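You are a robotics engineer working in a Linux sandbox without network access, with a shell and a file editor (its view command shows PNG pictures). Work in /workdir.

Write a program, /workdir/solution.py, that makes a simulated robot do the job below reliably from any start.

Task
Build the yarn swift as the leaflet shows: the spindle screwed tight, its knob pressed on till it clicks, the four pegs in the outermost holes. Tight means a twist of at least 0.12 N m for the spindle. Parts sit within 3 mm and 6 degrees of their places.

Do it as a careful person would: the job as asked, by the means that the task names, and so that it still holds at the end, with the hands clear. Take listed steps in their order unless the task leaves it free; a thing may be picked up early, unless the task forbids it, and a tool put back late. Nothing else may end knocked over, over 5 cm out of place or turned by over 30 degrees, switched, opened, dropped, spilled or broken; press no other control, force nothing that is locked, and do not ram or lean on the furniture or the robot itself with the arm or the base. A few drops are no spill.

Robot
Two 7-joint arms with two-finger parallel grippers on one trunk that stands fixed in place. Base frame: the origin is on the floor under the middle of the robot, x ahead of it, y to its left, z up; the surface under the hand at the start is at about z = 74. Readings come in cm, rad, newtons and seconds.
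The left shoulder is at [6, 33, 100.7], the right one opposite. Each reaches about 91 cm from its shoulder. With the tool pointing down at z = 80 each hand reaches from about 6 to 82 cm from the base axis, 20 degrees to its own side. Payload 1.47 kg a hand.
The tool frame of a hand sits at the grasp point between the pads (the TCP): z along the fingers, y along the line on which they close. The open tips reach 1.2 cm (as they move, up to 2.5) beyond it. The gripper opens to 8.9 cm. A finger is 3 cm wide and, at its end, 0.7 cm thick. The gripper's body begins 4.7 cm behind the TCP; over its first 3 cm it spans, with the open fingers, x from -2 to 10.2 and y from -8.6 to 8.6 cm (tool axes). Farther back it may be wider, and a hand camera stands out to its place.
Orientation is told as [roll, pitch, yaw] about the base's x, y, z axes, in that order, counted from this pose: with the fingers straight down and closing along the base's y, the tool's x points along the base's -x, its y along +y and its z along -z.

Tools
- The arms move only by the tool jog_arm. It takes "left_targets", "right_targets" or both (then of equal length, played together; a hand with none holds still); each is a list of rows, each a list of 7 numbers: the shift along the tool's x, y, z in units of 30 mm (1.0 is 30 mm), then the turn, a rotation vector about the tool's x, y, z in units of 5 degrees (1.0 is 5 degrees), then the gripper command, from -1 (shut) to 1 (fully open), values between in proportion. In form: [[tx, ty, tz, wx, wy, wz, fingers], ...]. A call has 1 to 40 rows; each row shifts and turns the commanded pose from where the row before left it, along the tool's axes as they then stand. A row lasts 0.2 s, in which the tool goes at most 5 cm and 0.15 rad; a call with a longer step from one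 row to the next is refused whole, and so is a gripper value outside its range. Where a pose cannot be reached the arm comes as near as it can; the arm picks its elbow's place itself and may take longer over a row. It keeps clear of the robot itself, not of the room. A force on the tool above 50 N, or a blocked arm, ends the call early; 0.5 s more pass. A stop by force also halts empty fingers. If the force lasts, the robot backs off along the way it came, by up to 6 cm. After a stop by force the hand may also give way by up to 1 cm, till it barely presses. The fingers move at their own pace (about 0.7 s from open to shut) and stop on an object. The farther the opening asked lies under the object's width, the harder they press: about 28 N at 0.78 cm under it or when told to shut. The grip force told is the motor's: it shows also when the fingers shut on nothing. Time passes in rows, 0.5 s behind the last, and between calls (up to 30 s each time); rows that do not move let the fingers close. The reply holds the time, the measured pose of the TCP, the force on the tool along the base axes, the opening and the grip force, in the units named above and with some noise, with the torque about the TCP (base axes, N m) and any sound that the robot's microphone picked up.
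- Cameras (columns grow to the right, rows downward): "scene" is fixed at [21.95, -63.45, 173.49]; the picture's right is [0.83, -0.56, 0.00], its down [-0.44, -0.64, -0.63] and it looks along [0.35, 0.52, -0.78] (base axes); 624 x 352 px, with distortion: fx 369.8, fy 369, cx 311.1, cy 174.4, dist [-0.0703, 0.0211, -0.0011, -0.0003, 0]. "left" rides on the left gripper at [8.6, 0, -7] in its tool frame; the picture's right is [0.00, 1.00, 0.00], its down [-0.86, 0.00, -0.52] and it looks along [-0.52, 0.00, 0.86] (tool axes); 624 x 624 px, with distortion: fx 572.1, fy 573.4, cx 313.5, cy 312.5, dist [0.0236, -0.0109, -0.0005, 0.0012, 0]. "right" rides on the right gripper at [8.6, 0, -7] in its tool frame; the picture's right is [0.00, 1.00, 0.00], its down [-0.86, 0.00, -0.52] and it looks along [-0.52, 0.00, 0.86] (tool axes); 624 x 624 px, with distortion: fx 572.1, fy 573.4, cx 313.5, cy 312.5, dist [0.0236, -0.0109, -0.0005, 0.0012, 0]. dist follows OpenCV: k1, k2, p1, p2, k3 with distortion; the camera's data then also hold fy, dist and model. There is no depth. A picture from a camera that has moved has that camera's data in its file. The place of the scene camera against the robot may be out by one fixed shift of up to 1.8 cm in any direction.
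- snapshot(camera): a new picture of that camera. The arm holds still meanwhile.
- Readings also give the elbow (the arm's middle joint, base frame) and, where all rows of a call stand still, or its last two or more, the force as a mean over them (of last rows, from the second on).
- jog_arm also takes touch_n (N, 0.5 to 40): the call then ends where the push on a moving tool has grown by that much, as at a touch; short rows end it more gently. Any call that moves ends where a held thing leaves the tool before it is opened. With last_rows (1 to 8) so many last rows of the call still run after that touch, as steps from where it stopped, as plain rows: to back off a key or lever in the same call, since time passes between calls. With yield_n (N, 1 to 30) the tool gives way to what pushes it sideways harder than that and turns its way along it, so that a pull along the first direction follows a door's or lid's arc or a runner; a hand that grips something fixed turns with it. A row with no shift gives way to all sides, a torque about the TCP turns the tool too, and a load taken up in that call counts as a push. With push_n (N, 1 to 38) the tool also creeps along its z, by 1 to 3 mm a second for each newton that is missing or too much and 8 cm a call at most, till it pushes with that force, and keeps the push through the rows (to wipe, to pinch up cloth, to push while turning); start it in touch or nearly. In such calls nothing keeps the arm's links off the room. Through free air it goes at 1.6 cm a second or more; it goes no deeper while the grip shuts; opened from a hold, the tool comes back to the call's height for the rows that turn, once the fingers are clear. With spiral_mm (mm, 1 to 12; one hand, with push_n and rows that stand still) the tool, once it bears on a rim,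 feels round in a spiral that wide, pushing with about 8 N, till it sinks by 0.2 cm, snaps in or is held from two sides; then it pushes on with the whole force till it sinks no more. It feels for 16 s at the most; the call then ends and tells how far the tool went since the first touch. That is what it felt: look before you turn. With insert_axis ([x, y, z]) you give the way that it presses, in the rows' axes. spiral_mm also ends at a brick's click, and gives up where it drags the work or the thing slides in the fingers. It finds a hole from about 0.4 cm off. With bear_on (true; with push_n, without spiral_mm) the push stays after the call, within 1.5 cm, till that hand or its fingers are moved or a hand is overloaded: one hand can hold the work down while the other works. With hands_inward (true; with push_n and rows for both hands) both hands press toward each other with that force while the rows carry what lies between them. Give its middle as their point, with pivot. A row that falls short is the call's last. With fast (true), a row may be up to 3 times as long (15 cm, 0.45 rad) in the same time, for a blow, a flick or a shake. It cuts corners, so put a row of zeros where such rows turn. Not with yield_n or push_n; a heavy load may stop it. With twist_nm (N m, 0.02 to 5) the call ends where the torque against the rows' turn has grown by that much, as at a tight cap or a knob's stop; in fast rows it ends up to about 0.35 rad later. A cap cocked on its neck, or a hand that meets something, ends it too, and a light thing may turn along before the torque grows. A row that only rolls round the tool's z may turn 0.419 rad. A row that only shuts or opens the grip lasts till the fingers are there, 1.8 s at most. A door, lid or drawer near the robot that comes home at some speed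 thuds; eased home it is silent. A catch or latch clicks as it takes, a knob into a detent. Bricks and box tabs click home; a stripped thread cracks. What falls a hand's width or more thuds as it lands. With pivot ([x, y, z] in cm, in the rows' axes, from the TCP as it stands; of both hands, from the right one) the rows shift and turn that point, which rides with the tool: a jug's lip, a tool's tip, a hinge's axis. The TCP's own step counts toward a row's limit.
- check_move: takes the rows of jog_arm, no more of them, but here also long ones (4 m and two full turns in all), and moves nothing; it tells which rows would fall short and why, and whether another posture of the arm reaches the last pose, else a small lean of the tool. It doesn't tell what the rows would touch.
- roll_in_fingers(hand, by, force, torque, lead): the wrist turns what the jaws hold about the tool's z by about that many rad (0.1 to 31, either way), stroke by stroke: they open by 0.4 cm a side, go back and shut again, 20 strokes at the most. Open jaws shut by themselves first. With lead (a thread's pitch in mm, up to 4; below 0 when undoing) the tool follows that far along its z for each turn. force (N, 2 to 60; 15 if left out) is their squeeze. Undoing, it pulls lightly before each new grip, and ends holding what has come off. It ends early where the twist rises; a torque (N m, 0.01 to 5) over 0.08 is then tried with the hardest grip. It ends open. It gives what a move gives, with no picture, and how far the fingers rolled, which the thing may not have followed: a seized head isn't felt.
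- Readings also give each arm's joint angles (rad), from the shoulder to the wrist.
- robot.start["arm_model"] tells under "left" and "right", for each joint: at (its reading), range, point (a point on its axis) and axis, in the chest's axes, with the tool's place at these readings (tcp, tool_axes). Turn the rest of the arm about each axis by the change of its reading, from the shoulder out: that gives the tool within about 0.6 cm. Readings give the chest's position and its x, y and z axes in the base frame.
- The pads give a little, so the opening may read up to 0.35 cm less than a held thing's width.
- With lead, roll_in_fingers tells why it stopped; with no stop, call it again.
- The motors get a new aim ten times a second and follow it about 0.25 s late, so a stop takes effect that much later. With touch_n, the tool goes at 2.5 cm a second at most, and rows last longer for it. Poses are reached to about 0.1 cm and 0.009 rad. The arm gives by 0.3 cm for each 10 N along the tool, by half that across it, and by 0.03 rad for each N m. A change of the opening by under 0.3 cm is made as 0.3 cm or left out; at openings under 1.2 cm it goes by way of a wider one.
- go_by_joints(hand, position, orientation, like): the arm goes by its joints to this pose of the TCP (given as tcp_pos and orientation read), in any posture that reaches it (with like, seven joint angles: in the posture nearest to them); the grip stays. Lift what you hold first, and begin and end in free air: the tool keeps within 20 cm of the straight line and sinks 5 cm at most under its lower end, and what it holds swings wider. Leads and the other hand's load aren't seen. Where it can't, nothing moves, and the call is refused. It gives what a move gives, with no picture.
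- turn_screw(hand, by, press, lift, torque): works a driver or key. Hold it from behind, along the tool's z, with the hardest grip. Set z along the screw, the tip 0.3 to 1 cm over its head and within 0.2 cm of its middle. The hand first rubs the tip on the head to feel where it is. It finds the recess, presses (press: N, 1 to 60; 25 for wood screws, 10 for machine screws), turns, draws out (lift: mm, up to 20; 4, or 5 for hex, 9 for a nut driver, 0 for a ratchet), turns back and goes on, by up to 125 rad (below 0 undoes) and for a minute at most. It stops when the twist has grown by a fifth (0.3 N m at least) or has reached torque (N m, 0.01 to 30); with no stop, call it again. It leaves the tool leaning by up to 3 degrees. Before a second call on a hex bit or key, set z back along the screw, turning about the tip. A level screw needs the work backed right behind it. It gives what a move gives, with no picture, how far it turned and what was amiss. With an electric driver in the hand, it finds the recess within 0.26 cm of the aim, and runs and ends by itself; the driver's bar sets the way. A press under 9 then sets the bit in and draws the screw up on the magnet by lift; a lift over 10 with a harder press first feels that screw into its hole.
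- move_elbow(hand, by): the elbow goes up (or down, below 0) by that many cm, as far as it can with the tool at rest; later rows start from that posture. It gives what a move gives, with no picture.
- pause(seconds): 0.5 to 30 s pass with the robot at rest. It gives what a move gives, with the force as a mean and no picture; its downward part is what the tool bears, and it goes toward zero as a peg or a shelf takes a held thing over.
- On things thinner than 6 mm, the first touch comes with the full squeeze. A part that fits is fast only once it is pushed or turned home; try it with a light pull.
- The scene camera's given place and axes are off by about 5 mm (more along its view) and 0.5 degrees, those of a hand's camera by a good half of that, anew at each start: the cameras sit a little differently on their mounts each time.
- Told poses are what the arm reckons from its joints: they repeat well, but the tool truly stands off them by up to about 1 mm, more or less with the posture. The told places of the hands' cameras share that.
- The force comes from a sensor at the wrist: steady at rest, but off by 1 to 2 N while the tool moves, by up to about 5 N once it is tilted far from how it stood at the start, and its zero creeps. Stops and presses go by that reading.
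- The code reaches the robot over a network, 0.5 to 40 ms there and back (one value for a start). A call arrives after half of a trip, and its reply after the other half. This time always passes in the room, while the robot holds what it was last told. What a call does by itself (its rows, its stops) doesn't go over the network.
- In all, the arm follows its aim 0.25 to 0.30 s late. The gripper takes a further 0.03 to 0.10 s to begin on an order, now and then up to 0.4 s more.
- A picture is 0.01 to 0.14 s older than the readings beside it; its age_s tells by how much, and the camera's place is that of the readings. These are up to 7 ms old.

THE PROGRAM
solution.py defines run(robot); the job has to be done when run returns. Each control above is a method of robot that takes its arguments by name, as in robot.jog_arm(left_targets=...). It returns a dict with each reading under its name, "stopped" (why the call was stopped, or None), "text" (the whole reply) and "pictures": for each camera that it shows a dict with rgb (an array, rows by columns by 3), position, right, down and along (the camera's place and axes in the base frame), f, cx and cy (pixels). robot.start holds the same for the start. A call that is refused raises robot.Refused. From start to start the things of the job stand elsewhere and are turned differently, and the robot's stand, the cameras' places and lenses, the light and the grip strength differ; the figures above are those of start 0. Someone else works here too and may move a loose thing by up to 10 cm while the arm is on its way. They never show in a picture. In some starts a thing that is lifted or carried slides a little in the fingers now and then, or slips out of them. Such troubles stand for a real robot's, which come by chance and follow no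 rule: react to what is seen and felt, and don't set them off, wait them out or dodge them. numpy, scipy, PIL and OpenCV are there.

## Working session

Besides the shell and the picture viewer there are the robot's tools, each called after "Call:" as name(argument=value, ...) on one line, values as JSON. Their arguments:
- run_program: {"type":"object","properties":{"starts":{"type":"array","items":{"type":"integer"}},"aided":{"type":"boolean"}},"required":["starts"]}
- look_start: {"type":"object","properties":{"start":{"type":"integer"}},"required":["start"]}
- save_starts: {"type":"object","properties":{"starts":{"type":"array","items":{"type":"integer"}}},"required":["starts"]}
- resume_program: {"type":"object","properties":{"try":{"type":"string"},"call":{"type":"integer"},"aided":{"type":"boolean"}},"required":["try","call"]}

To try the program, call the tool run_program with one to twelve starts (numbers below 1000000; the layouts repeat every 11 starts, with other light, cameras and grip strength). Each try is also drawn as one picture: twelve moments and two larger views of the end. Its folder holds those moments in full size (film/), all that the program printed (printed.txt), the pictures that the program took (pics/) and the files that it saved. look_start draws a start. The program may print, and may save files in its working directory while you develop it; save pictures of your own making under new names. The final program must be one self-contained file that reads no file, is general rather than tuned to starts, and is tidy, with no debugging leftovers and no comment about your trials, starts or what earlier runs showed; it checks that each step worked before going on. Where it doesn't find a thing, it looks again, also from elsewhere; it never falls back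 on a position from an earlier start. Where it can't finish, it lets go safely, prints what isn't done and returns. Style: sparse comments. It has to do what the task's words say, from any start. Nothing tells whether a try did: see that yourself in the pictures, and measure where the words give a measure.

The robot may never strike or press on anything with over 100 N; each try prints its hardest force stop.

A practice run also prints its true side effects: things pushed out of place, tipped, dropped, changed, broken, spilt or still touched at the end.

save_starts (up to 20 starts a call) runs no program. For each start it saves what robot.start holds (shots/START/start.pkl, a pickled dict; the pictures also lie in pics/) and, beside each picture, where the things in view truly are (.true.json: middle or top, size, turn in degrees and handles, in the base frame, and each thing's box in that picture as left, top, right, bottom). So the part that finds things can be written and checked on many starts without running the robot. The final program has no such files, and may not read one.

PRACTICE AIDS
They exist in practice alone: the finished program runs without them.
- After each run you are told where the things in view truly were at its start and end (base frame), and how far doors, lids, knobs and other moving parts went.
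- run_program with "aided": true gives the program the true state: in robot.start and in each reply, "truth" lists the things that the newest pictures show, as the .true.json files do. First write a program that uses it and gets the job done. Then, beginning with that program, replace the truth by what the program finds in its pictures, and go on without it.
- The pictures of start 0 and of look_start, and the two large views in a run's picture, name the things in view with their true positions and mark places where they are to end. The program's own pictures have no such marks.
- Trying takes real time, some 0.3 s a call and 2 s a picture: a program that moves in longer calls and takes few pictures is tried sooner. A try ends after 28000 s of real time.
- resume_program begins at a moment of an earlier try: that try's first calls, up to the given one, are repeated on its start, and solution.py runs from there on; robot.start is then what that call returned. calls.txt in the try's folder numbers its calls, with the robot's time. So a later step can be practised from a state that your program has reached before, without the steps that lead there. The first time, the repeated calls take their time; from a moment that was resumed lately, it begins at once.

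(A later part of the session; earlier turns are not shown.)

```bash
cd /workdir; cat src/d_arm.py src/e_sight.py
```

```text
# ---------------------------------------------------------------- arms

class Chain:
    """The kinematics of one arm, for many postures at once."""

    def __init__(self, model, chest):
        self.at = np.array(model["at"])
        self.low, self.high = np.array(model["range"]).T + [[0.12], [-0.12]]
        self.low[3] = 0.72
        self.points, self.axes = chest(model["point"]), unit(np.array(model["axis"])) @ chest.R.T
        self.tool = chest @ Pose(model["tcp"], turn(turn_of(np.array(model["tool_axes"]).T)))
        self.cross = np.array([np.cross(np.eye(3), axis) for axis in self.axes])
        self.shoulder = self.points[1]

    def forward(self, q):
        R, shift, points, axes = np.tile(np.eye(3), (len(q), 1, 1)), 0, [], []
        for change, point, axis, cross in zip((q - self.at).T[..., None, None], self.points, self.axes, self.cross):
            points.append(R @ point + shift)
            axes.append(R @ axis)
            R = R @ (np.eye(3) + np.sin(change) * cross + (1 - np.cos(change)) * (cross @ cross))
            shift = points[-1] - R @ point
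        return R @ self.tool.p + shift, R @ self.tool.R, np.stack(points, 1), np.stack(axes, 1)

    def rough(self, p, R):
        """The wrist's place from the shoulder and the last joint's angle, roughly, with the elbow up."""
        z = R[..., 2]
        back = p - 24.7 * z - self.shoulder
        outward = unit(back * [1, 1, 0]) + 0.2 * Z
        outward = unit(outward - z * np.sum(outward * z, -1, keepdims=True))
        return back - 7.6 * outward, np.arctan2(-np.sum(outward * R[..., 1], -1), np.sum(outward * R[..., 0], -1))

    def solve(self, p, R, seed=None):
        """Elbow-up joint angles for tool poses, and by how much they miss (cm)."""
        wrist, roll = self.rough(p, R)
        q = np.tile([0, 0.6, 0, 1.4, 0, 1.0, 0] if seed is None else seed, (len(p), 1))
        if seed is None:
            q[:, 0], q[:, 6] = np.arctan2(wrist[:, 1], wrist[:, 0]) * np.sign(self.axes[0, 2]), roll * self.roll_sign
        ease = np.array([1, 1, 0.3, 1, 1, 1, 1])
        for _ in range(24):
            q = np.clip(q, self.low, self.high)
            at, frame, points, axes = self.forward(q)
            error = np.hstack([(p - at) / 30, np.cross(frame, R, axis=1).sum(2) / 2])
            J = np.concatenate([np.cross(axes, at[:, None] - points) / 30, axes], 2) * ease[:, None]
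            step = ease * (J @ np.linalg.solve(J.transpose(0, 2, 1) @ J + 0.002 * np.eye(6), error[..., None]))[..., 0]
            q = q + step / np.maximum(1, np.abs(step).max(1, keepdims=True) / 0.4)
        return np.clip(q, self.low, self.high), 30 * norm(error) + 30 * (np.sum(frame * R, (1, 2)) < 2)

    @property
    def roll_sign(self):
        return np.sign(self.axes[6] @ self.tool.axis)

    def link_balls(self, q):
        """The centres of balls of LINK_RADIUS that cover the wrist and the forearm."""
        points = self.forward(q)[2]
        return np.stack([points[:, 5] + share * (points[:, 3] - points[:, 5]) for share in (0, 0.25, 0.5, 1)], 1)


class Arm:
    def __init__(self, cell, name):
        self.cell, self.name, self.side = cell, name, 1 if name == "left" else -1
        start = cell.reading
        chest = Pose(start["chest position"], turn(turn_of(np.array(start["chest axes"]).T)))
        self.chain = Chain(start["arm_model"][name], chest)
        self.opening, self.mount, self.tint = OPEN, CAMERA, np.ones(3)
        self.held = self.hold = None
        self.span, self.offset, self.balked = 0.0, np.zeros(3), []

    def read(self, key):
        return np.array(self.cell.reading[f"{self.name}_{key}"], float)

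    @property
    def pose(self):
        """The tool's pose, corrected by the offset that the last close pictures showed."""
        axes = Rotation.from_euler("xyz", self.read("orientation")).as_matrix() @ TOOL_DOWN
        return Pose(self.read("tcp_pos") + self.offset, axes)

    @property
    def width(self):
        return round(float(np.clip(self.read("width"), 0, OPEN)), 1)

    def call(self, control, **arguments):
        try:
            self.cell.reading = getattr(self.cell.robot, control)(**arguments)
        except self.cell.robot.Refused as refusal:
            raise Trouble(f"the robot refused {control}: {refusal}") from None
        self.cell.heard += self.cell.reading["text"].partition("heard:")[2]
        if self.held:
            self.held.pose = self.pose @ self.hold
        return self.cell.reading["stopped"]

    def rows(self, path, still=0):
        grip = float(np.clip(2 * self.opening / OPEN - 1, -1, 1))
        steps = [a.inv() @ b for a, b in zip([self.pose] + path, path)] + [Pose()] * still
        return [[*map(float, step.p / 3), *map(float, turn_of(step.R) / (5 * DEG)), grip] for step in steps]

    def follow(self, path, still=0, **options):
        """Runs through the poses; returns why it stopped early, if it did."""
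        rows = self.rows(path, still)
        for i in range(0, len(rows), 40):
            stopped = self.call("jog_arm", **{f"{self.name}_targets": rows[i:i + 40]}, **options)
            if self.held and self.width < 0.55 * self.span:
                thing, self.held = self.held, None
                self.cell.lose(thing)
                raise Trouble(f"the {thing.kind} left the fingers")
            if stopped:
                return stopped
            aim = path[min(i + 39, len(path) - 1)] if path else self.pose
            if "push_n" not in options and self.pose.gap(aim) @ np.array([1, 10]) > 1.6:
                return f"the {self.name} arm fell short of its way"
        return None

    def run(self, path, still=0):
        stopped = self.follow(path, still)
        if stopped:
            raise Trouble(stopped)

    def feel(self, goal, force=4.0, step=0.4):
        """Goes straight to the goal; returns whether a touch ended the way."""
        return bool(self.follow(line(self.pose, goal, step, 0.04), touch_n=force))

    def settle(self, goal, within=0.04):
        for _ in range(4):
            if self.pose.gap(goal) @ np.array([1, 3]) < within + 0.015:
                break
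            self.run(line(self.pose, goal, 1.5), still=2)

    def fingers(self, opening):
        self.opening = opening
        return self.follow([], still=2)

    def balls(self, width=None):
        balls = hand_balls(self.width if width is None else width)
        if self.held:
            own = self.held.shape.balls
            balls = np.concatenate([balls, np.c_[self.hold(own[:, :3]), own[:, 3]]])
        return balls

    def room(self, path, things, width=None, cap=2.0):
        balls = self.balls(width)
        return clearance(placed(balls, *stack(path)), balls[:, 3], things, cap)

    def reaches(self, p, R, things=()):
        q, miss = self.chain.solve(p, R)
        for pose in self.balked:
            miss[(norm(p - pose.p) < 5) & (np.sum(R * pose.R, (1, 2)) > 2.9)] = np.inf
        return (miss < 0.1) & (clearance(self.chain.link_balls(q), LINK_RADIUS, things) > 0)

    def corner(self, pose, height, things, width):
        """How far to back out of a pose before going straight up: that place, and the room on this way."""
        wanted, ways = min(self.room([pose], things, width)[0] - 0.15, 1.5), []
        for back in 0, 2.5, 5, 10:
            corner = pose.back(back)
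            path = line(pose, corner) + line(corner, corner.moved(Z * max(height - corner.p[2], 0)))
            ways.append((corner, min(self.room(path, things, width).min(), wanted)))
            if ways[-1][1] >= wanted:
                break
        return max(ways, key=lambda way: way[1])

    def way(self, goal, things, width):
        """A free way to the goal, or None: up as far as needed, across by the joints, and down."""
        start, chain = self.pose, self.chain
        wanted = np.minimum(self.room([start, goal], things, width) - 0.15, 1.5)
        direct = line(start, goal, 1.0)
        if start.gap(goal) @ np.array([1, 30]) < 20 and self.reaches(*stack(direct)).all():
            if self.room(direct, things, width).min() > wanted.min():
                return line(start, goal, 2.5)
        now, balls = self.read("joint angles"), self.balls(width)
        lowest = min(start.p[2], goal.p[2]) + 1
        if norm((goal.p - start.p)[:2]) > 15:
            lowest = max(lowest, ABOVE_PEGS + max(np.max(balls[:, 3] - balls[:, :3] @ pose.R[2]) for pose in (start, goal)))
        (out, room_out), (into, room_into) = (self.corner(pose, lowest, things, width) for pose in (start, goal))
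        for height in np.arange(lowest, 119, 2.5) if room_into >= min(wanted[1], 0.2) else ():
            up, down = (pose.moved(Z * max(height - pose.p[2], 0)) for pose in (out, into))
            a = chain.solve(*stack([up]), seed=now)[0][0]
            b = chain.solve(*stack([down]), seed=chain.solve(*stack([goal]))[0][0])[0][0]
            q = a + np.linspace(0, 1, int(np.abs(b - a).max() / 0.02) + 2)[:, None] * (b - a)
            across = [Pose(p, R) for p, R in zip(*chain.forward(q)[:2])]
            legs = (line(out, across[0]), room_out - 0.15), (across, 1.5), (line(across[-1], into), room_into - 0.15)
            if (all(self.room(leg, things, width).min() > room for leg, room in legs)
                    and clearance(chain.link_balls(q), LINK_RADIUS, things).min() > 0):
                corners = [start, out, across[0]], [across[-1], into, goal]
                rise, fall = ([pose for a, b in zip(three, three[1:]) if sum(a.gap(b)) > 0 for pose in line(a, b, 2.0)]
                              for three in corners)
                return rise + thin(across, 2.5 if self.held else 3.5) + fall
        return None

    def travel(self, goal, opening=None):
        """Goes to a pose in free air and comes to rest there."""
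        self.cell.make_way_for(self)
        self.glide(goal, opening)

    def glide(self, goal, opening=None):
        things = [thing for thing in self.cell.things if thing is not self.held]
        if opening is not None and not self.held:
            if self.room([self.pose], things, round(opening, 1))[0] > 0.5:
                self.opening = opening
        width = self.width if self.held else round(max(self.opening, self.width), 1)
        path = self.way(goal, things, width)
        stopped = self.follow(path, still=3) if path else f"there is no free way for the {self.name} hand"
        if stopped:
            self.balked.append(goal)
            self.feel(self.pose.moved(Z * max(102 - self.pose.p[2], 0)), 10, 2.0)
            if self.pose.p[2] > 97 and not self.held:
                self.jump(self.rest)
            raise Trouble(stopped)
        if opening is not None and abs(opening - self.opening) > 0.05 and not self.held:
            self.fingers(opening)
        elbow = self.chain.forward(self.chain.solve(*stack([goal]))[0])[2][0, 3]
        if norm(self.read("elbow") - elbow) > 8 and self.read("elbow")[2] < elbow[2] - 1:
            self.call("move_elbow", hand=self.name, by=float(elbow[2] - self.read("elbow")[2]))
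            self.run(line(self.pose, goal), still=3)

    def jump(self, goal):
        """Goes by the joints into the elbow-up posture at a pose high above the table."""
        self.call("go_by_joints", hand=self.name, position=goal.p.tolist(),
                  orientation=Rotation.from_matrix(goal.R @ TOOL_DOWN).as_euler("xyz").tolist(),
                  like=self.chain.solve(*stack([goal]))[0][0].tolist())

    @property
    def rest(self):
        return Pose([50, 58 * self.side, 103], tool_axes(np.pi + 0.5 * self.side))

    def picture(self):
        return self.cell.robot.snapshot(camera=self.name)["pictures"][self.name], float(self.read("width"))

    def view(self, picture=None):
        return View(*(picture or self.picture()), self.mount, self.tint)


def tool_axes(yaw, lean=0.0):
    return turn(Z * yaw) @ turn(Y * lean) @ TOOL_DOWN


def thin(path, step):
    """As few of the poses as make rows of the given pace."""
    kept = [path[0]]
    for pose, following in zip(path[1:], path[2:]):
        distance, twist = kept[-1].gap(following)
        if distance > step or twist > 0.04 * step:
            kept.append(pose)
    return kept[1:] + path[-1:]


# ---------------------------------------------------------------- pictures

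def sample(image, uv):
    flat = np.asarray(uv, np.float32).reshape(-1, 2)
    grid = np.concatenate([flat, np.zeros((1024 - len(flat) % 1024, 2), np.float32)]).reshape(-1, 1024, 2)
    values = cv2.remap(image, grid, None, cv2.INTER_LINEAR, borderMode=cv2.BORDER_REPLICATE)
    return values.reshape(-1, *image.shape[2:])[:len(flat)].reshape(*uv.shape[:-1], *image.shape[2:])


def disc(radius):
    return cv2.getStructuringElement(cv2.MORPH_ELLIPSE, (2 * radius + 1,) * 2)


def likeness(colours, paint, shade=0.0):
    """How well white-balanced colours go with paints (by index), from 0 to 1; shade allows them to be darker."""
    red, green, blue = np.moveaxis(np.log(colours + 6), -1, 0)
    traits = np.stack([red - green, blue - green, np.maximum(np.maximum(red, green), blue) - np.log(106)], -1)
    low, high = np.moveaxis(np.float32(list(COLOURS.values()))[paint], -2, 0)
    off = np.maximum(np.maximum(low - np.float32([0, 0, shade]) - traits, traits - high), 0) / np.float32([0.06, 0.06, 0.15])
    return np.exp(-0.5 * np.sum(off ** 2, -1))


class View:
    """A hand camera's picture, freed of distortion and colour cast."""

    def __init__(self, picture, width, mount, tint):
        axes = np.array([picture[key] for key in ("right", "down", "along")]).T
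        self.tool = Pose(picture["position"], turn(turn_of(axes))) @ CAMERA.inv()
        self.focal = np.array([picture["f"], picture.get("fy", picture["f"])])
        self.centre = np.array([picture["cx"], picture["cy"]])
        self.size, self.width = np.array(picture["rgb"].shape[1::-1]), width
        lens = np.r_[np.c_[np.diag(self.focal), self.centre], [Z]]
        maps = cv2.initUndistortRectifyMap(lens, np.array(picture.get("dist", np.zeros(5))), None, lens,
                                           self.size.tolist(), cv2.CV_32FC1)
        image = cv2.remap(np.float32(picture["rgb"]), *maps, cv2.INTER_LINEAR, borderMode=cv2.BORDER_REPLICATE)
        self.image = cv2.GaussianBlur(image, (0, 0), 0.8) / np.float32(tint)
        self.pose, self.paints, self.shade = self.tool @ mount, {}, 0.0
        self.open = np.zeros(self.size[::-1], np.uint8)
        self.open[7:-7, 7:-7] = 1
        balls = hand_balls(round(self.width, 1))
        centres, radii = self.tool(balls[balls[:, 2] > -5, :3]), balls[balls[:, 2] > -5, 3]
        for uv, radius in zip(self.pixels(centres), radii * self.focal[0] / self.pose.local(centres)[:, 2]):
            cv2.circle(self.open, np.round(uv).astype(int), int(1.1 * radius), 0, -1)
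        self.open = cv2.morphologyEx(self.open, cv2.MORPH_OPEN, disc(12))

    def pixels(self, points):
        local = self.pose.local(points)
        return local[..., :2] / np.maximum(local[..., 2:], 0.5) * self.focal + self.centre

    def rays(self, uv):
        return np.c_[(uv - self.centre) / self.focal, np.ones(len(uv))] @ self.pose.R.T

    def on_level(self, uv, height):
        rays = self.rays(uv)
        return self.pose.p + rays * ((height - self.pose.p[2]) / np.minimum(rays[:, 2], -0.05))[:, None]

    def paint(self, index):
        if index not in self.paints:
            like = likeness(self.image[::2, ::2], index, self.shade)
            self.paints[index] = cv2.resize(np.uint8(255 * like), self.size.tolist())
        return self.paints[index]

    def shaded(self):
        """The same view, with allowance for the hand's shadow."""
        view = copy.copy(self)
        view.shade, view.paints = 1.0, {}
        return view

    def commands(self, points):
        """Whether points are near enough and seen steeply enough to be clear of glare."""
        return (angle(self.pose.p - points, Z) < 62 * DEG) & (norm(self.pose.p - points) < 65)

    def cells(self, uv):
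        """Index arrays (row, column) for pixel places."""
        return tuple(np.moveaxis(np.clip(uv + 0.5, 0, self.size - 1).astype(int), -1, 0)[::-1])

    def silhouettes(self, things):
        mask = np.zeros_like(self.open)
        for thing in things:
            uv = self.pixels(thing.pose(thing.shape.points))
            cv2.fillConvexPoly(mask, cv2.convexHull(np.round(uv).astype(np.int32)), 1)
        return mask

    def around(self, point, radius):
        """The same view with only the surroundings of a point left open."""
        view, window = copy.copy(self), np.zeros_like(self.open)
        centre = np.round(np.clip(self.pixels(point), -2000, 2000)).astype(int)
        view.open = self.open * cv2.circle(window, centre, int(radius * self.focal[0] / norm(point - self.pose.p)), 1, -1)
        return view

    def spread_edges(self):
        """For eight directions, how near a clear edge of that direction is (0 to 255)."""
        gx, gy = (cv2.Sobel(self.image, cv2.CV_32F, *order, scale=1 / 8) for order in ((1, 0), (0, 1)))
        a, b = np.sum(gx * gx - gy * gy, -1), np.sum(2 * gx * gy, -1)
        strength, direction = np.clip((np.hypot(a, b) ** 0.5 - 4) / 6, 0, 1) * self.open, np.arctan2(b, a) / 2
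        layers = [np.uint8(255 * strength * (np.abs(wrap(direction - i * np.pi / 8, np.pi)) < 0.33)) for i in range(8)]
        return np.array([cv2.blur(cv2.dilate(layer, disc(3)), (5, 5)) for layer in layers])

    def outline(self, thing, others=(), hand=True):
        """The thing's edge samples that show: index, silhouette flag, pixel place and outward normal."""
        shape, pose, eye = thing.shape, thing.pose, self.pose.p
        index, rim = shape.contour(pose.local(eye))
        points = pose(shape.points[index])
        uv = self.pixels(points)
        shown = self.open[self.cells(uv)] > 0 if hand else ((uv > 8) & (uv < self.size - 9)).all(1)
        shown &= (points[:, 2] > TABLE - 0.8) | (thing.kind != "board")
        shown[shown] = self.unhidden(points[shown], thing, others)
        index, rim, points, uv = index[shown], rim[shown], points[shown], uv[shown]
        normal = unit(self.pixels(points + 0.02 * shape.tangents[index] @ pose.R.T) - uv)[:, ::-1] * [1, -1]
        outward = self.pixels(points + 0.02 * (shape.one[index] + shape.other[index]) @ pose.R.T) - uv
        return index, rim, uv, normal * np.where(np.sum(normal * outward, 1) < 0, -1, 1)[:, None]

    def faces(self, thing, others=()):
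        """The index of the thing's skin samples that show."""
        points = thing.pose(thing.shape.skin)
        facing = np.sum(unit(self.pose.p - points) * (thing.shape.skin_normals @ thing.pose.R.T), 1) > 0.45
        index = np.flatnonzero(facing & (self.open[self.cells(self.pixels(points))] > 0))
        return index[self.unhidden(points[index], thing, others)]

    def unhidden(self, points, thing, others):
        shown, eye = np.ones(len(points), bool), self.pose.p
        for other in [] if others is None else [thing] + [other for other in others if other is not thing]:
            a, b = other.middle - eye, thing.middle - eye
            if shown.any() and angle(a, b) < 1.3 * (other.shape.radius / norm(a) + thing.shape.radius / norm(b)):
                shown[shown] = ~other.shape.hides(other.pose.local(points[shown]), other.pose.local(eye),
                                                  -0.04 if other is thing else 0.0)
        return shown

    def nearest_edges(self, uv, normal, reach, paint=None):
        """Along each normal, the offset of the likeliest edge within reach, and how clear that edge is."""
        steps = np.arange(-reach - 3, reach + 4)
        places = uv[:, None] + normal[:, None] * steps[:, None]
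        colours = sum(sample(self.image, places + side * normal[:, None, ::-1] * [1, -1]) for side in (-1.5, 0, 1.5)) / 3
        slope = norm(colours[:, 2:] - colours[:, :-2])[:, 1:-1] / 2
        before, here, after, offsets = slope[:, :-2], slope[:, 1:-1], slope[:, 2:], steps[3:-3]
        clear = np.where((here >= before) & (here > after), np.maximum(here - 2.5, 0) / (here + 5), 0)
        if paint is not None:
            own = likeness(colours, paint[:, None], self.shade)
            clear = clear * np.where(paint[:, None] < 0, 1, (0.2 + 0.8 * own[:, :-6]) * (1 - 0.4 * own[:, 6:]))
        best = np.arange(len(uv)), np.argmax(clear * np.exp(-(offsets / reach) ** 2), 1)
        bend = np.minimum(before[best] - 2 * here[best] + after[best], -1e-6)
        return offsets[best[1]] + np.clip(0.5 * (before[best] - after[best]) / bend, -0.5, 0.5), clear[best]


def align(pairs, slack, frame, reaches, others=(), hand=True):
    """Moves the things of (thing, view) pairs as one body onto the pictures' edges.

    slack: how far the body may be off along and about the axes of frame. Returns the motion.
    """
    things, moved = list({id(thing): thing for thing, _ in pairs}.values()), Pose()
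    for reach in reaches:
        matches = []
        for thing, view in pairs:
            index, rim, uv, normal = view.outline(thing, others, hand)
            if len(index) > 2:
                offset, clear = view.nearest_edges(uv, normal, reach, np.where(rim, thing.shape.paint[index], -1))
                matches.append((thing, view, index, uv + normal * offset[:, None], normal, clear * (0.4 + 0.6 * rim)))
        for _ in range(3):
            off = frame.inv() @ moved @ frame
            stiffness = np.diag(np.array(slack, float) ** -2)
            pull = -stiffness @ np.r_[off.p, turn_of(off.R)]
            for thing, view, index, goal, normal, weight in matches:
                points = thing.pose(thing.shape.points[index])
                miss, local = np.sum(normal * (goal - view.pixels(points)), 1), view.pose.local(points)
                slope = np.c_[normal, -np.sum(normal * local[:, :2], 1) / local[:, 2]] * view.focal[0] / local[:, 2:]
                slope = slope @ view.pose.R.T @ frame.R
                J = np.c_[slope, np.cross(frame.local(points) - off.p, slope)]
                weight = weight / (1 + (3 * miss / reach) ** 2) ** 2 / reach ** 2
                stiffness, pull = stiffness + J.T @ (J * weight[:, None]), pull + J.T @ (weight * miss)
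            step = np.linalg.solve(stiffness, pull)
            change = frame @ Pose(off.p + step[:3], turn(step[3:]) @ off.R) @ frame.inv() @ moved.inv()
            moved = change @ moved
            for thing in things:
                thing.pose = change @ thing.pose
    return moved


def fit(things, views, slack, reaches=(10, 6, 4, 3), others=(), frame=None):
    frame = frame or Pose(things[0].middle)
    return align(list(itertools.product(things, views)), slack, frame, reaches, others)


class FingerEdges:
    """The straight edges of both fingertips that the hand's camera sees, at one opening."""

    def __init__(self, width):
        y, z = width / 2 - 0.0015 * (width - 4), finger_reach(width)
        ends = np.array([[(-1.452, 0, -0.7), (-1.452, 0, -1.9)], [(-1.1, 0, -0.22), (1.0, 0, -0.22)],
                         [(1.521, 0.35, -0.256), (1.521, 0.585, -0.256)], [(1.601, 0.685, -0.6), (1.601, 0.685, -1.5)]])
        ends = np.concatenate([(ends + [0, y, z]) * [1, side, 1] for side in (-1, 1)])
        self.points = np.concatenate([np.linspace(*pair, 12) for pair in ends])
        self.tangents = self.one = self.other = np.repeat(unit(ends[:, 1] - ends[:, 0]), 12, 0)
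        self.paint, self.middle, self.radius = np.full(len(self.points), -1), np.zeros(3), 0.0

    def contour(self, eye):
        return np.arange(len(self.points)), np.ones(len(self.points), bool)


def camera_mount(views):
    """Where the camera sits on the hand, from pictures of the fingers at several openings."""
    pairs = [(Thing(None, CAMERA.inv(), shape=FingerEdges(view.width)), view) for view in views]
    shifts = np.array(list(itertools.product(np.arange(-0.7, 0.71, 0.05), repeat=2))) @ np.eye(3)[:2]
    shifts = np.concatenate([shifts + depth * Z for depth in np.arange(-1.2, 1.21, 0.15)])
    hits = 0
    for fingers, view in pairs:
        view.pose, view.open = Pose(), np.ones_like(view.open)
        index, _, _, normal = view.outline(fingers, hand=False)
        uv = view.pixels(fingers.pose(fingers.shape.points[index]) + shifts[:, None])
        hits = hits + view.spread_edges[(directions(normal), *view.cells(uv))].sum(1)
    for fingers, _ in pairs:
        fingers.pose = fingers.pose.moved(shifts[np.argmax(hits)])
    align(pairs, [1, 1, 1, 0.02, 0.02, 0.02], Pose(), (8, 5, 3, 3, 2), hand=False)
    return pairs[0][0].pose.inv()


def directions(normal):
    return np.round(np.arctan2(normal[:, 1], normal[:, 0]) / (np.pi / 8)).astype(int) % 8
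```

```bash
cd /workdir; cat src/f_find.py src/g_plan.py
```

```text
# ---------------------------------------------------------------- finding things

FREE = [1.5, 1.5, 1.5, 0.4, 0.4, 0.4]
LEVEL = [1.5, 1.5, 0.01, 0.001, 0.001, 0.2]
RESTING = [1.0, 1.0, 0.04, 0.008, 0.008, 0.2]
RESTS = {"peg": (0, 92), "spindle": (0, 103), "crank pin": (0, 97), "crank grip": (0, 90), "knob": (0, 55, 80, 105, 130, 155, 180),
         "washer": (0, 30, 90), "hub disc": (0, 30, 90)}


def spaced(count, most):
    return np.linspace(0, count - 1, min(count, most)).astype(int)


def evidence(thing, shifts, view, others=()):
    """For the thing moved by each shift: edge hits, edge samples, paint hits and paint samples in the view."""
    sums, shape = np.zeros((4, len(shifts))), thing.shape
    index, rim, _, normal = view.outline(thing, others, hand=False)
    some = spaced(len(index), 70)
    cells = view.cells(view.pixels(thing.pose(shape.points[index[some]]) + shifts[:, None]))
    weight = view.open[cells] * (0.4 + 0.6 * rim[some]) * len(index) / max(len(some), 1)
    sums[:2] = np.sum(weight * view.spread_edges[(directions(normal[some]), *cells)], 1) / 255, weight.sum(1)
    index = view.faces(thing, others)
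    for paint in np.unique(shape.skin_paint[index]):
        own = index[shape.skin_paint[index] == paint]
        cells = view.cells(view.pixels(thing.pose(shape.skin[own[spaced(len(own), 20)]]) + shifts[:, None]))
        sums[2:] += np.mean(view.open[cells] * view.paint(paint)[cells], 1) / 255 * len(own), \
            np.mean(view.open[cells], 1) * len(own)
    return sums


def merit(sums):
    return sums[0] / (sums[1] + 12) * (0.1 + 0.9 * sums[2] / (sums[3] + 2))


def best_shift(thing, shifts, views, others=()):
    scores = merit(sum(evidence(thing, shifts, view, others) for view in views))
    return scores.max(), thing.pose.moved(shifts[np.argmax(scores)])


def close_evidence(thing, views, others=()):
    sums = np.zeros(4)
    for view in views:
        index, rim, uv, normal = view.outline(thing, others)
        if len(index) > 2:
            offset, clear = view.nearest_edges(uv, normal, 4)
            weight, pixel = 0.25 + 0.75 * rim, view.focal[0] / norm(thing.middle - view.pose.p)
            sums[:2] += weight @ (np.minimum(clear / 0.35, 1) / (1 + (offset / (1 + 0.03 * pixel)) ** 4)), weight.sum()
        index = view.faces(thing, others)
        colours = sample(view.image, view.pixels(thing.pose(thing.shape.skin[index])))
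        sums[2:] += likeness(colours, thing.shape.skin_paint[index], view.shade).sum(), len(index)
    return sums


def agreement(thing, views, others=()):
    """How well the pictures bear the thing out where it is held to be (0 to 1)."""
    return merit(close_evidence(thing, views, others))


def rest_turns(kind):
    shape = SHAPES[kind]
    for tilt in np.array(RESTS.get(kind, [0])) * DEG:
        span = (2 * np.pi * np.sin(tilt) if shape.round else np.pi / 1.5) * shape.radius
        count = int(span / 0.7) + 1
        for yaw in np.arange(count) * (2 * np.pi if shape.round else np.pi) / count:
            yield turn(Z * yaw) @ turn(Y * tilt)


def ground(points, board):
    """The height of the board or of the table under points."""
    return np.where((np.abs(board.pose.local(points)[..., :2]) < board.shape.high[:2]).all(-1), BOARD_TOP, TABLE)


def seeds(view, paint, known, spacing):
    """A grid of pixels close to unexplained patches of a paint."""
    pixel = view.focal[0] / norm(view.on_level(view.centre[None], BOARD_TOP)[0] - view.pose.p)
    taken = view.silhouettes([thing for thing in known if paint in thing.shape.skin_paint and thing.kind != "leaflet"])
    free = 1 - cv2.dilate(taken, disc(4))
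    patches = cv2.morphologyEx(np.uint8(view.paint(paint) > 110) * view.open * free, cv2.MORPH_OPEN, disc(2))
    if PAINTS[paint] in ("wood", "dark", "white"):
        borders = [cv2.morphologyEx(view.silhouettes([thing]), cv2.MORPH_GRADIENT, disc(13)) if thing.kind == "board"
                   else cv2.dilate(view.silhouettes([thing]), disc(9)) for thing in known if not thing.loose]
        patches = patches * (view.spread_edges.max(0) > 200) * (sum(borders) == 0)
    close = (cv2.distanceTransform(np.uint8(patches == 0), cv2.DIST_L2, 3) < 1.2 * pixel) & (free > 0)
    step = int(pixel * spacing)
    uv = np.argwhere(close[::step, ::step])[:, ::-1] * step
    places = view.on_level(uv, TABLE)
    return uv[on_table(places, 1.5) & view.commands(places)]


def on_table(points, margin=0.0):
    return (np.abs(points[..., :2] - TABLE_MIDDLE) < TABLE_HALF - margin).all(-1)


def guesses(kind, view, known):
    """Poses (score, pose) that one picture suggests for a thing that is not among the known ones."""
    shape, board = SHAPES[kind], next(thing for thing in known if thing.kind == "board")
    paint = PAINTS.index("pink") if kind == "peg" else np.bincount(shape.skin_paint).argmax()
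    anchor = shape.skin[shape.skin_paint == paint].mean(0) * Z
    uv = seeds(view, paint, known, 0.3 if shape.round else 0.6)
    tiles, found = uv // (156 if shape.round else 312) @ [1, 100], []
    for R in rest_turns(kind) if len(uv) else []:
        height = (R @ anchor)[2] - (shape.points @ R[2]).min()
        places = view.on_level(uv, ground(view.on_level(uv, BOARD_TOP + height), board) + height)
        for tile in np.unique(tiles):
            some = places[tiles == tile]
            found.append(best_shift(Thing(kind, Pose(some.mean(0) - R @ anchor, R)), some - some.mean(0), [view], None))
    return found


def laid(thing, supports):
    """The pose in which the thing comes to rest on the supports if it sinks and tips from where it is."""
    pose, shape = thing.pose, thing.shape
    samples = np.concatenate([shape.points[spaced(len(shape.points), 900)], shape.skin])
    supports = [other for other in supports if other is not thing and
                other.shape.distance(other.pose.local(thing.middle)) < shape.radius + 1]
    for tip in (0.0,) if thing.kind == "knob" else (0.15, 0.15, 0.08, 0.03):
        points, centre = pose(samples), pose(shape.balls[:, :3].mean(0))
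        points = points[points[:, 2] < points[:, 2].min() + 3.2]
        floor = np.full(len(points), TABLE)
        for other in supports:
            probe = points + 0.7 * Z
            for _ in range(8):
                gap = other.shape.distance(other.pose.local(probe))
                probe = probe - gap[:, None] * Z
            floor = np.where((np.abs(gap) < 0.03) & (probe[:, 2] < points[:, 2] + 0.7), np.maximum(floor, probe[:, 2]), floor)
        rise, a, b = linprog([1, 0, 0], -np.c_[np.ones(len(points)), (points - centre)[:, :2]], points[:, 2] - floor,
                             bounds=[(None, None), (-tip, tip), (-tip, tip)]).x
        pose = pose.turned(turn([b, -a, 0]), centre).moved(rise * Z)
    return pose


def knob_facing(knob, views, known):
    """The knob's outline hardly tells how it is turned: this weighs its flat side and its dark bore as well."""
    spokes = np.array([heading(a) for a in np.arange(8) * np.pi / 4])

    def worth(trial):
        contrasts = [0.0]
        for view in views:
            uv = view.pixels(trial.pose([0.3 * spokes, 0.75 * spokes]))
            if angle(view.pose.p - trial.pose.p, -trial.pose.axis) < 70 * DEG and view.open[view.cells(uv)].all():
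                bore, rim = np.log(sample(view.image, uv)[..., 1] + 6)
                contrasts.append(np.clip(np.sort(rim)[2] - np.sort(bore)[-3] - 0.1, -0.2, 0.3))
        return agreement(trial, views, known) + np.mean(contrasts) + 0.08 * (trial.pose.axis[2] > 0.99)

    centre = knob.pose(KNOB_CENTRE)
    upright, *tipped = [knob.at(Pose(centre - R @ KNOB_CENTRE, R)) for R in rest_turns("knob")]
    best = [upright] + sorted(tipped, key=worth)[-3:]
    for trial in best:
        trial.pose = laid(trial.at(trial.pose.moved(0.4 * Z)), known)
        slack = RESTING if trial is upright else RESTING[:3] + FREE[3:]
        fit([trial], views, slack, (8, 5, 3), known, Pose(trial.pose(KNOB_CENTRE)))
    return max(best, key=worth).pose


def crank_side(arm, views):
    """The white arm's pose with the red ring on the proper side."""
    ring = np.array([[CRANK_HOLE, 0, 1.8] + 0.9 * heading(a) for a in range(6)])
    red = [sum(likeness(sample(view.image, view.pixels(arm.pose(ring * [side, 1, 1]))), PAINTS.index("red")).sum()
               for view in views) for side in (1, -1)]
    return arm.pose @ level([0, 0, 0], np.pi * (red[1] > red[0] + 1))


def settled(thing, views, known):
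    """Fits a roughly placed thing to the pictures, resting on what is under it; returns how well they agree."""
    known = [other for other in known if other is not thing]
    fit([thing], views, FREE, (12, 8, 5, 3), known)
    trials = [(agreement(thing, views, known), 0.0, thing.pose)]
    if trials[0][0] < 0.2:
        return trials[0][0]
    if thing.kind == "knob":
        thing.pose = knob_facing(thing, views, known)
        return agreement(thing, views, known)
    rests = []
    for supports in (known, [other for other in known if other.kind == "board"]):
        pose = laid(thing, supports)
        if not any(norm(pose.p - rest.p) < 0.1 and angle(pose.axis, rest.axis) < 0.02 for rest in rests):
            rests.append(pose)
            trial = thing.at(pose)
            fit([trial], views, RESTING, (8, 5, 3), known)
            trials.append((agreement(trial, views, known), 0.15, trial.pose))
    quality, _, thing.pose = max(trials, key=lambda trial: trial[0] + trial[1] - 0.2 * len(overlap(thing.at(trial[2]), known)))
    if thing.kind == "white arm":
        thing.pose = crank_side(thing, views)
    return quality


def shifted(knob, views, known):
    """Fits the knob's place alone; returns how well the pictures agree, unless it has rolled."""
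    motion = fit([knob], views, [0.5, 0.5, 0.1, 1e-4, 1e-4, 1e-4], (12, 8, 5, 3), known)
    return agreement(knob, views, known) * (norm(motion.p) < 0.7)


def find(kind, views, known, count, least, refuted=()):
    """Up to count things of a kind that the pictures show, with at least that agreement, besides the known ones."""
    leads = [(score, Thing(kind, pose), view) for view in views for score, pose in guesses(kind, view, known)]
    leads.sort(key=lambda lead: -lead[0])
    tried, found = [], []
    for score, thing, view in leads:
        sure = [other for quality, other in found if quality > SURE]
        if score < 0.15 + 0.3 * (len(sure) >= count) or len(tried) >= 7 + 3 * count:
            break
        if any(alike(thing, other) for other in tried) or count > 1 and overlap(thing, sure):
            continue
        tried.append(thing.at(thing.pose))
        seeing = [other for other in views if len(other.outline(thing, None)[0]) > 8]
        ray = unit(thing.middle - view.pose.p)
        thing.pose = best_shift(thing, np.arange(-7.2, 1.1, 0.4)[:, None] * ray, seeing, known)[1]
        quality = settled(thing, seeing, known)
        if thing.pose(thing.shape.points)[:, 2].min() > TABLE - 0.6 and not overlap(thing, known, 0.45):
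            found.append((quality, thing))
    chosen = []
    for quality, thing in sorted(found, key=lambda pair: -pair[0]):
        doubt = any(other.kind == kind and alike(thing, other) for other in refuted)
        if quality > (SURE if doubt else least) and len(chosen) < count and not overlap(thing, chosen):
            chosen.append(thing)
    return chosen


def alike(a, b):
    """Whether two guesses are much the same."""
    column = 2 if a.shape.round else 0
    sense = a.pose.R[:, column] @ b.pose.R[:, column]
    same_way = a.kind == "knob" or (sense if a.shape.round else abs(sense)) > 0.93
    return same_way and norm(a.middle - b.middle) < 0.4 * a.shape.radius + 0.3


def overlap(thing, others, depth=0.3):
    """Those of the others into which the thing reaches."""
    points = thing.pose(np.concatenate([thing.shape.skin, thing.shape.balls[:, :3]]))
    return [other for other in others if other is not thing and other.shape.distance(other.pose.local(points)).min() < -depth]


def find_board(views):
    """The board with its racks, and the leaflet behind it."""
    grey = np.concatenate([view.on_level(np.argwhere((view.paint(PAINTS.index("grey")) * view.open)[::8, ::8] > 200)[:, ::-1] * 8,
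                                         BOARD_TOP) for view in views])
    plan = np.zeros((2 * np.array(TABLE_HALF[::-1])).astype(int), np.uint8)
    cells = np.round(grey[:, :2] - TABLE_MIDDLE + TABLE_HALF).astype(int)
    plan[tuple(cells[((cells >= 0) & (cells < plan.shape[::-1])).all(1)].T[::-1])] = 1
    plan = cv2.morphologyEx(cv2.morphologyEx(plan, cv2.MORPH_CLOSE, disc(1)), cv2.MORPH_OPEN, disc(2))
    cover = cv2.blur(np.float32(plan), (34, 82), borderType=cv2.BORDER_CONSTANT)
    if cover.max() < 0.4:
        raise Trouble("the work board is not in sight")
    rough = np.r_[np.array(cv2.minMaxLoc(cover)[3]) + TABLE_MIDDLE - TABLE_HALF, TABLE]
    grid = np.array([(x, y, 0) for x in np.arange(-4, 4.1, 0.4) for y in np.arange(-5, 5.1, 0.4)])
    trials = [best_shift(Thing("board", level(rough, yaw * DEG)), grid, views) for yaw in range(-6, 7)]
    board = Thing("board", max(trials, key=lambda trial: trial[0])[1], loose=False)
    things = [board] + [Thing(kind, board.pose @ level([x, y, 0.9], yaw * DEG), loose=False) for kind, x, y, yaw in FIXTURES]
    fit(things, views, LEVEL, (12, 8, 5, 4), things)
    grid = np.array([(x, y, 0) for x in np.arange(-2, 5, 0.5) for y in np.arange(-14, 14.1, 0.5)])
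    leaflet = Thing("leaflet", board.pose @ Pose([18, 0, 0]), loose=False)
    leaflet.pose = best_shift(leaflet, grid, views)[1]
    fit([leaflet], views, LEVEL, (10, 5))
    return things + [leaflet]


def register(views, things):
    """Evens out the small errors of the views' poses, so that all of them agree on the given things."""
    for view in views:
        copies = [thing.at(thing.pose) for thing in things]
        frame = Pose(view.on_level(view.centre[None], BOARD_TOP)[0])
        view.pose = fit(copies, [view], [0.2, 0.2, 0.05, 0.003, 0.003, 0.004], (8, 5, 3), copies, frame).inv() @ view.pose


def white_balance(views):
    """The camera's tint, taking the commonest dull colour in the pictures for the grey board."""
    colours = []
    for view in views:
        uv = np.argwhere(view.open[::6, ::6])[:, ::-1] * 6
        places = view.on_level(uv, BOARD_TOP)
        colours.append(sample(view.image, uv[on_table(places)]))
    colours = np.concatenate(colours) + 1
    chroma = np.log(colours[:, ::2] / colours[:, 1:2])
    middle = np.array([-0.03, 0.06])
    for width in (0.25, 0.15, 0.08, 0.05):
        near = norm(chroma - middle) < width
        middle = np.median(chroma[near], 0)
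    return np.median(colours[near], 0) / 100


# ---------------------------------------------------------------- grips and routes

HOVER, SPARE, HOP, FAIR = 4.5, 0.9, 2.5, 5.0
# Where on the pads a part is held: offset across the fingers, distance from their tips, and cost.
PADS = [(0, 1.3, 0), (0, 0.7, 0.3), (0.8, 0.6, 0.8), (-0.8, 0.6, 0.8), (1.0, 0.45, 1.5), (-1.0, 0.45, 1.5)]
RING_PADS = [(0, 0.3, 0), (0.9, 0.15, 0.8), (-0.9, 0.15, 0.8), (1.1, 0.05, 1.4), (-1.1, 0.05, 1.4)]
BAR_PADS = [(0, 0.72, 0), (0, 0.45, 0.4), (0, 0.15, 1.0)]
SLIGHT, STEEP, ACROSS = (0, 10, 20, 30), (0, 15, 30, 45), (30, 40, 50, 60, 75, 90, 110, 130)
# For each part: (x, z) of the contact, width there, the tool's angles to the part's axis, pads, and cost.
HOLDS = {
    "cross foot": [((x, 0.9), 3.6, SLIGHT, BAR_PADS, 0.5 * (abs(x) - 3.8)) for x in (-7, -3.8, 3.8, 7)],
    "blue arm": [((x, 0.9), 3.0, SLIGHT, BAR_PADS, 0.7 * (abs(x) - 3.5)) for x in (-7, -3.5, 3.5, 7)],
    "washer": [((0, 0.42), 4.1, SLIGHT + (45, 60), RING_PADS, 0)],
    "hub disc": [((0, 0.42), 3.4, SLIGHT + (45, 60), RING_PADS, 0)],
    "spindle": [((0, 5.6), 1.4, (0, 15) + ACROSS, PADS, 0), ((0, 2.6), 3.0, ACROSS, PADS, 0.6)],
    "knob": [((0, 0.9), 2.7, range(0, 180, 15), PADS[1:4], -0.3)],
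    "peg": [((0, 8.6), 2.0, STEEP, PADS[:2], 0), ((0, 4.7), 1.3, ACROSS, PADS, 0), ((0, 6.0), 1.3, ACROSS, PADS[:2], 0.2)],
    "crank pin": [((0, 4.6), 0.8, (0, 15) + ACROSS, PADS, 0)],
    "crank grip": [((0, 2.0), 2.1, STEEP + (60, 75, 90), PADS, 0)],
}
HOLDS["white arm"] = HOLDS["blue arm"]


class Grips:
    """Ways to hold a part: the tool's poses in the part's frame, with their widths and costs."""

    def __init__(self, poses, widths, costs):
        self.poses, self.widths, self.costs = poses, np.array(widths), np.array(costs, float)


@functools.lru_cache(None)
def grips_of(kind):
    found = []
    for (x, z), width, angles, pads, cost in HOLDS[kind]:
        balls = hand_balls(round(width + SPARE, 1))
        tilts = sorted({side * a * DEG for a in angles for side in (-1, 1)})
        for tilt, (offset, depth, pad_cost) in itertools.product(tilts, pads):
            for R in [tool_axes(0, tilt)] + [tool_axes(np.pi, tilt)] * (not SHAPES[kind].round):
                tool = Pose([x, 0, z] - R @ [offset, 0, finger_reach(width) - depth], R)
                centres = np.concatenate([tool.back(distance)(balls[:, :3]) for distance in (0, 1, 2, 3)])
                if (SHAPES[kind].distance(centres) - np.tile(balls[:, 3], 4)).min() > 0.25:
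                    found.append((tool, width, cost + pad_cost))
    return Grips(*zip(*found))


def equivalents(kind, pose):
    """The poses in which a part fills the same room; those of a round part begin with its y level."""
    if not SHAPES[kind].round:
        return [pose] if kind == "white arm" else [pose, pose @ level([0, 0, 0], np.pi)]
    across = np.cross(Z, pose.axis) if norm(pose.axis[:2]) > 0.12 else np.cross(pose.axis, X)
    first = Pose(pose.p, np.c_[np.cross(unit(across), pose.axis), unit(across), pose.axis])
    ends = [first]
    if kind in ("washer", "hub disc", "crank grip"):
        ends.append(first.turned(turn(np.pi * unit(across)), first(SHAPES[kind].middle)))
    return [end @ level([0, 0, 0], spin) for end in ends for spin in np.arange(24) * np.pi / 12]


def strain(arm, p, R):
    """How hard tool poses are for the arm, by its reach, its last joint and the other arm's base."""
    wrist, roll = arm.chain.rough(p, R)
    far, roll = norm(wrist), np.abs(roll)
    apart = norm((p - 25 * R[..., 2] - arm.chain.shoulder * [1, -1, 1])[..., :2])
    cost = sum((np.maximum(excess, 0) / scale) ** 2
               for excess, scale in ((far - 58, 5), (36 - far, 6), (roll - 2, 0.5), (30 - apart, 6)))
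    return np.where((far < 63.5) & (roll < 2.5) & (apart > 22), cost + 0.06 * roll ** 2, np.inf)


def crowding(p, R, width, entry, things, ease):
    """A cost for how close the hand comes to things on its ways in and out; infinite where it would touch."""
    shut, wide = hand_balls(round(width, 1)), hand_balls(round(width + SPARE, 1))
    steps = [(shut, 0, 0), (wide, 0, 0), (wide, 0, 0.45), (shut, 0, 0.45)]
    steps += [(wide, back, 0.2) for back in (1.5, 3, HOVER)] + [(shut, 0, up) for up in np.arange(1.5, entry + 3, 1.5)]
    cost, live = np.zeros(len(p)), np.arange(len(p))
    for balls, back, up in steps:
        if len(live):
            centres = placed(balls, p[live] - back * R[live, :, 2] + up * Z, R[live])
            gap = clearance(centres, balls[:, 3] + 0.4 * (balls[:, 3] > 1) - ease, things, 0.6)
            tight = np.where(gap < 0.14, np.inf, 12 * (0.6 - gap) ** 2) if up else np.where(gap < 0.04, np.inf, 0)
            cost[live] = np.maximum(cost[live], tight)
            live = live[np.isfinite(cost[live])]
    return cost


class Stances:
    """For each arm and grip, the best tool pose that holds a part at a pose, and its cost."""

    def __init__(self, arms, thing, grips, pose, entry, things, favour=None, ease=0.0):
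        things = [other for other in things if other is not thing]
        (frame_p, frame_R), (grip_p, grip_R) = stack(equivalents(thing.kind, pose)), stack(grips.poses)
        p, R = placed(grip_p, frame_p, frame_R).reshape(-1, 3), (frame_R[:, None] @ grip_R).reshape(-1, 3, 3)
        lean, slant = np.arccos(np.clip(-R[:, 2, 2], -1, 1)), np.abs(R[:, 2, 1])
        posture = np.where((lean < 75 * DEG) & (slant < 0.55), (lean / 0.9) ** 2 + 5 * slant ** 2, np.inf)
        costs = np.array([posture + np.maximum(strain(arm, p, R), strain(arm, p - HOVER * R[..., 2], R)) for arm in arms])
        widths = np.tile(grips.widths, len(frame_p))
        for width in np.unique(widths):
            live = np.flatnonzero(np.isfinite(costs.min(0)) & (widths == width))
            costs[:, live] += crowding(p[live], R[live], width, entry, things, ease)
        for arm, cost in zip(arms, costs):
            if favour:
                cost += favour(arm, p, R)
            table = cost.reshape(len(frame_p), -1)
            table[np.argsort(np.argsort(table, 0), 0) > 2] = np.inf
            live = np.flatnonzero(np.isfinite(cost))
            if len(live):
                cost[live[~arm.reaches(p[live], R[live], things)]] = np.inf
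        costs = costs.reshape(len(arms), len(frame_p), -1)
        self.costs, self.best = costs.min(1), costs.argmin(1) * len(grip_p) + np.arange(len(grip_p))
        self.p, self.R = p, R

    def tool(self, arm, grip):
        return Pose(self.p[self.best[arm, grip]], self.R[self.best[arm, grip]])


class Station:
    """A place for a part on a support; entry is how far the part goes into it or onto it."""

    def __init__(self, support, local, entry=0.0, cost=0.0):
        self.support, self.local, self.entry, self.cost = support, local, entry, cost

    @property
    def pose(self):
        return self.support.pose @ self.local

    @property
    def mouth(self):
        return self.pose.p + self.entry * Z


def footprint_gap(thing, other):
    """The distance between two things as seen from above."""
    hulls = [cv2.convexHull(np.float32(t.pose(t.shape.points)[:, :2])) for t in (thing, other)]
    return min(-cv2.pointPolygonTest(hull, point.tolist(), True) for hull, points in (hulls, hulls[::-1])
               for point in np.linspace(points[:, 0], np.roll(points[:, 0], 1, 0), 12).reshape(-1, 2))


def waypoints(thing, things):
    """Stations, clear of the swift, where a part may wait or be gripped anew."""
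    kind, shape, board = thing.kind, thing.shape, things[0]
    others = [other for other in things[1:] if other is not thing]
    holes = [(other, Pose([x, 0, top])) for other in others if not other.shape.round
             for x, radius, _, top in other.shape.bores if radius == 0.54 and ("rack" in other.kind or abs(x) == 9.5)]
    holes = [(rack, mouth) for rack, mouth in holes if not overlap(Thing("knob", rack.pose @ mouth.moved(0.3 * Z)), others, 0)]
    headings = [turn(Z * yaw) for yaw in np.arange(8) * np.pi / 4]
    stations, rests = [], [(turn(Z * np.pi / 2), 8, 0.0)]
    if kind in ("peg", "crank pin", "spindle"):
        depth = 2.0 if kind == "spindle" else 1.5
        stations = [Station(rack, mouth.moved(-depth * Z), depth) for rack, mouth in holes if "rack" in rack.kind]
        rests = [(R @ turn(Y * RESTS[kind][1] * DEG), 2, 1.0) for R in headings]
    elif kind == "knob":
        holes.sort(key=lambda hole: (hole[0].pose @ hole[1]).p[0])
        cradles = [R @ turn(Y * tilt * DEG) for R in headings for tilt in (80, 105)]
        stations = [Station(rack, mouth @ Pose(1.29 * Z - R @ KNOB_CENTRE, R)) for rack, mouth in holes[:3] for R in cradles]
    if kind in ("knob", "washer", "hub disc"):
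        rests += [(R @ turn(Y * 25 * DEG), 1, 0.5) for R in headings]
    for R, count, cost in rests:
        offset = R @ shape.middle * [1, 1, 0] + (shape.points @ R[2]).min() * Z
        spots = [Station(board, Pose([x, y, 0] - offset, R), cost=cost) for y in (0, -8, 8, -16, 16, -26, 26)
                 for x in (-22.5, -27)]
        free = (spot for spot in spots if all(footprint_gap(thing.at(spot.pose), other) > 3 for other in others))
        stations += itertools.islice(free, count)
    return stations


class Route:
    """The cheapest way of a part to one of its goals, by way of other stations if need be."""

    def __init__(self, arms, thing, goals, things, direct=False):
        self.arms, self.thing, self.goals, self.things, self.grips = arms, thing, goals, things, grips_of(thing.kind)
        self.stations, self.tables, self.widened = [], [], direct
        self.add(goals)

    def add(self, stations):
        self.stations += stations
        self.tables += [Stances(self.arms, self.thing, self.grips, station.pose, station.entry, self.things).costs
                        for station in stations]
        hops = np.array([self.hops(table, station.pose).min((1, 2)) for station, table in zip(self.stations, self.tables)])
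        self.onward = np.where(np.arange(len(hops)) < len(self.goals), 0.0, np.inf)
        for _ in range(3):
            self.onward = np.minimum(self.onward, HOP + (hops + self.onward).min(1))

    def hops(self, table, pose):
        """The cost of carrying the part from the pose to each station, for each arm and grip."""
        costs = table + self.grips.costs + self.tables + np.array([station.cost for station in self.stations])[:, None, None]
        if self.thing.kind == "knob" and pose.axis[2] < 0.89:
            costs[[station.entry > 0 for station in self.stations]] = np.inf
        return costs

    def first_move(self, favour=None):
        """The arm, the tool's pose, the grip's index and the station for the next move, or None."""
        thing = self.thing
        here = Stances(self.arms, thing, self.grips, thing.pose, thing.entry, self.things, favour)
        totals = self.hops(here.costs, thing.pose) + self.onward[:, None, None]
        if totals.min() > FAIR and np.isfinite(here.costs.min()) and not self.widened:
            self.widened = True
            self.add(waypoints(thing, self.things))
            totals = self.hops(here.costs, thing.pose) + self.onward[:, None, None]
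        station, arm, grip = np.unravel_index(np.argmin(totals), totals.shape)
        self.cost = totals.min()
        return (self.arms[arm], here.tool(arm, grip), grip, self.stations[station]) if np.isfinite(self.cost) else None
```

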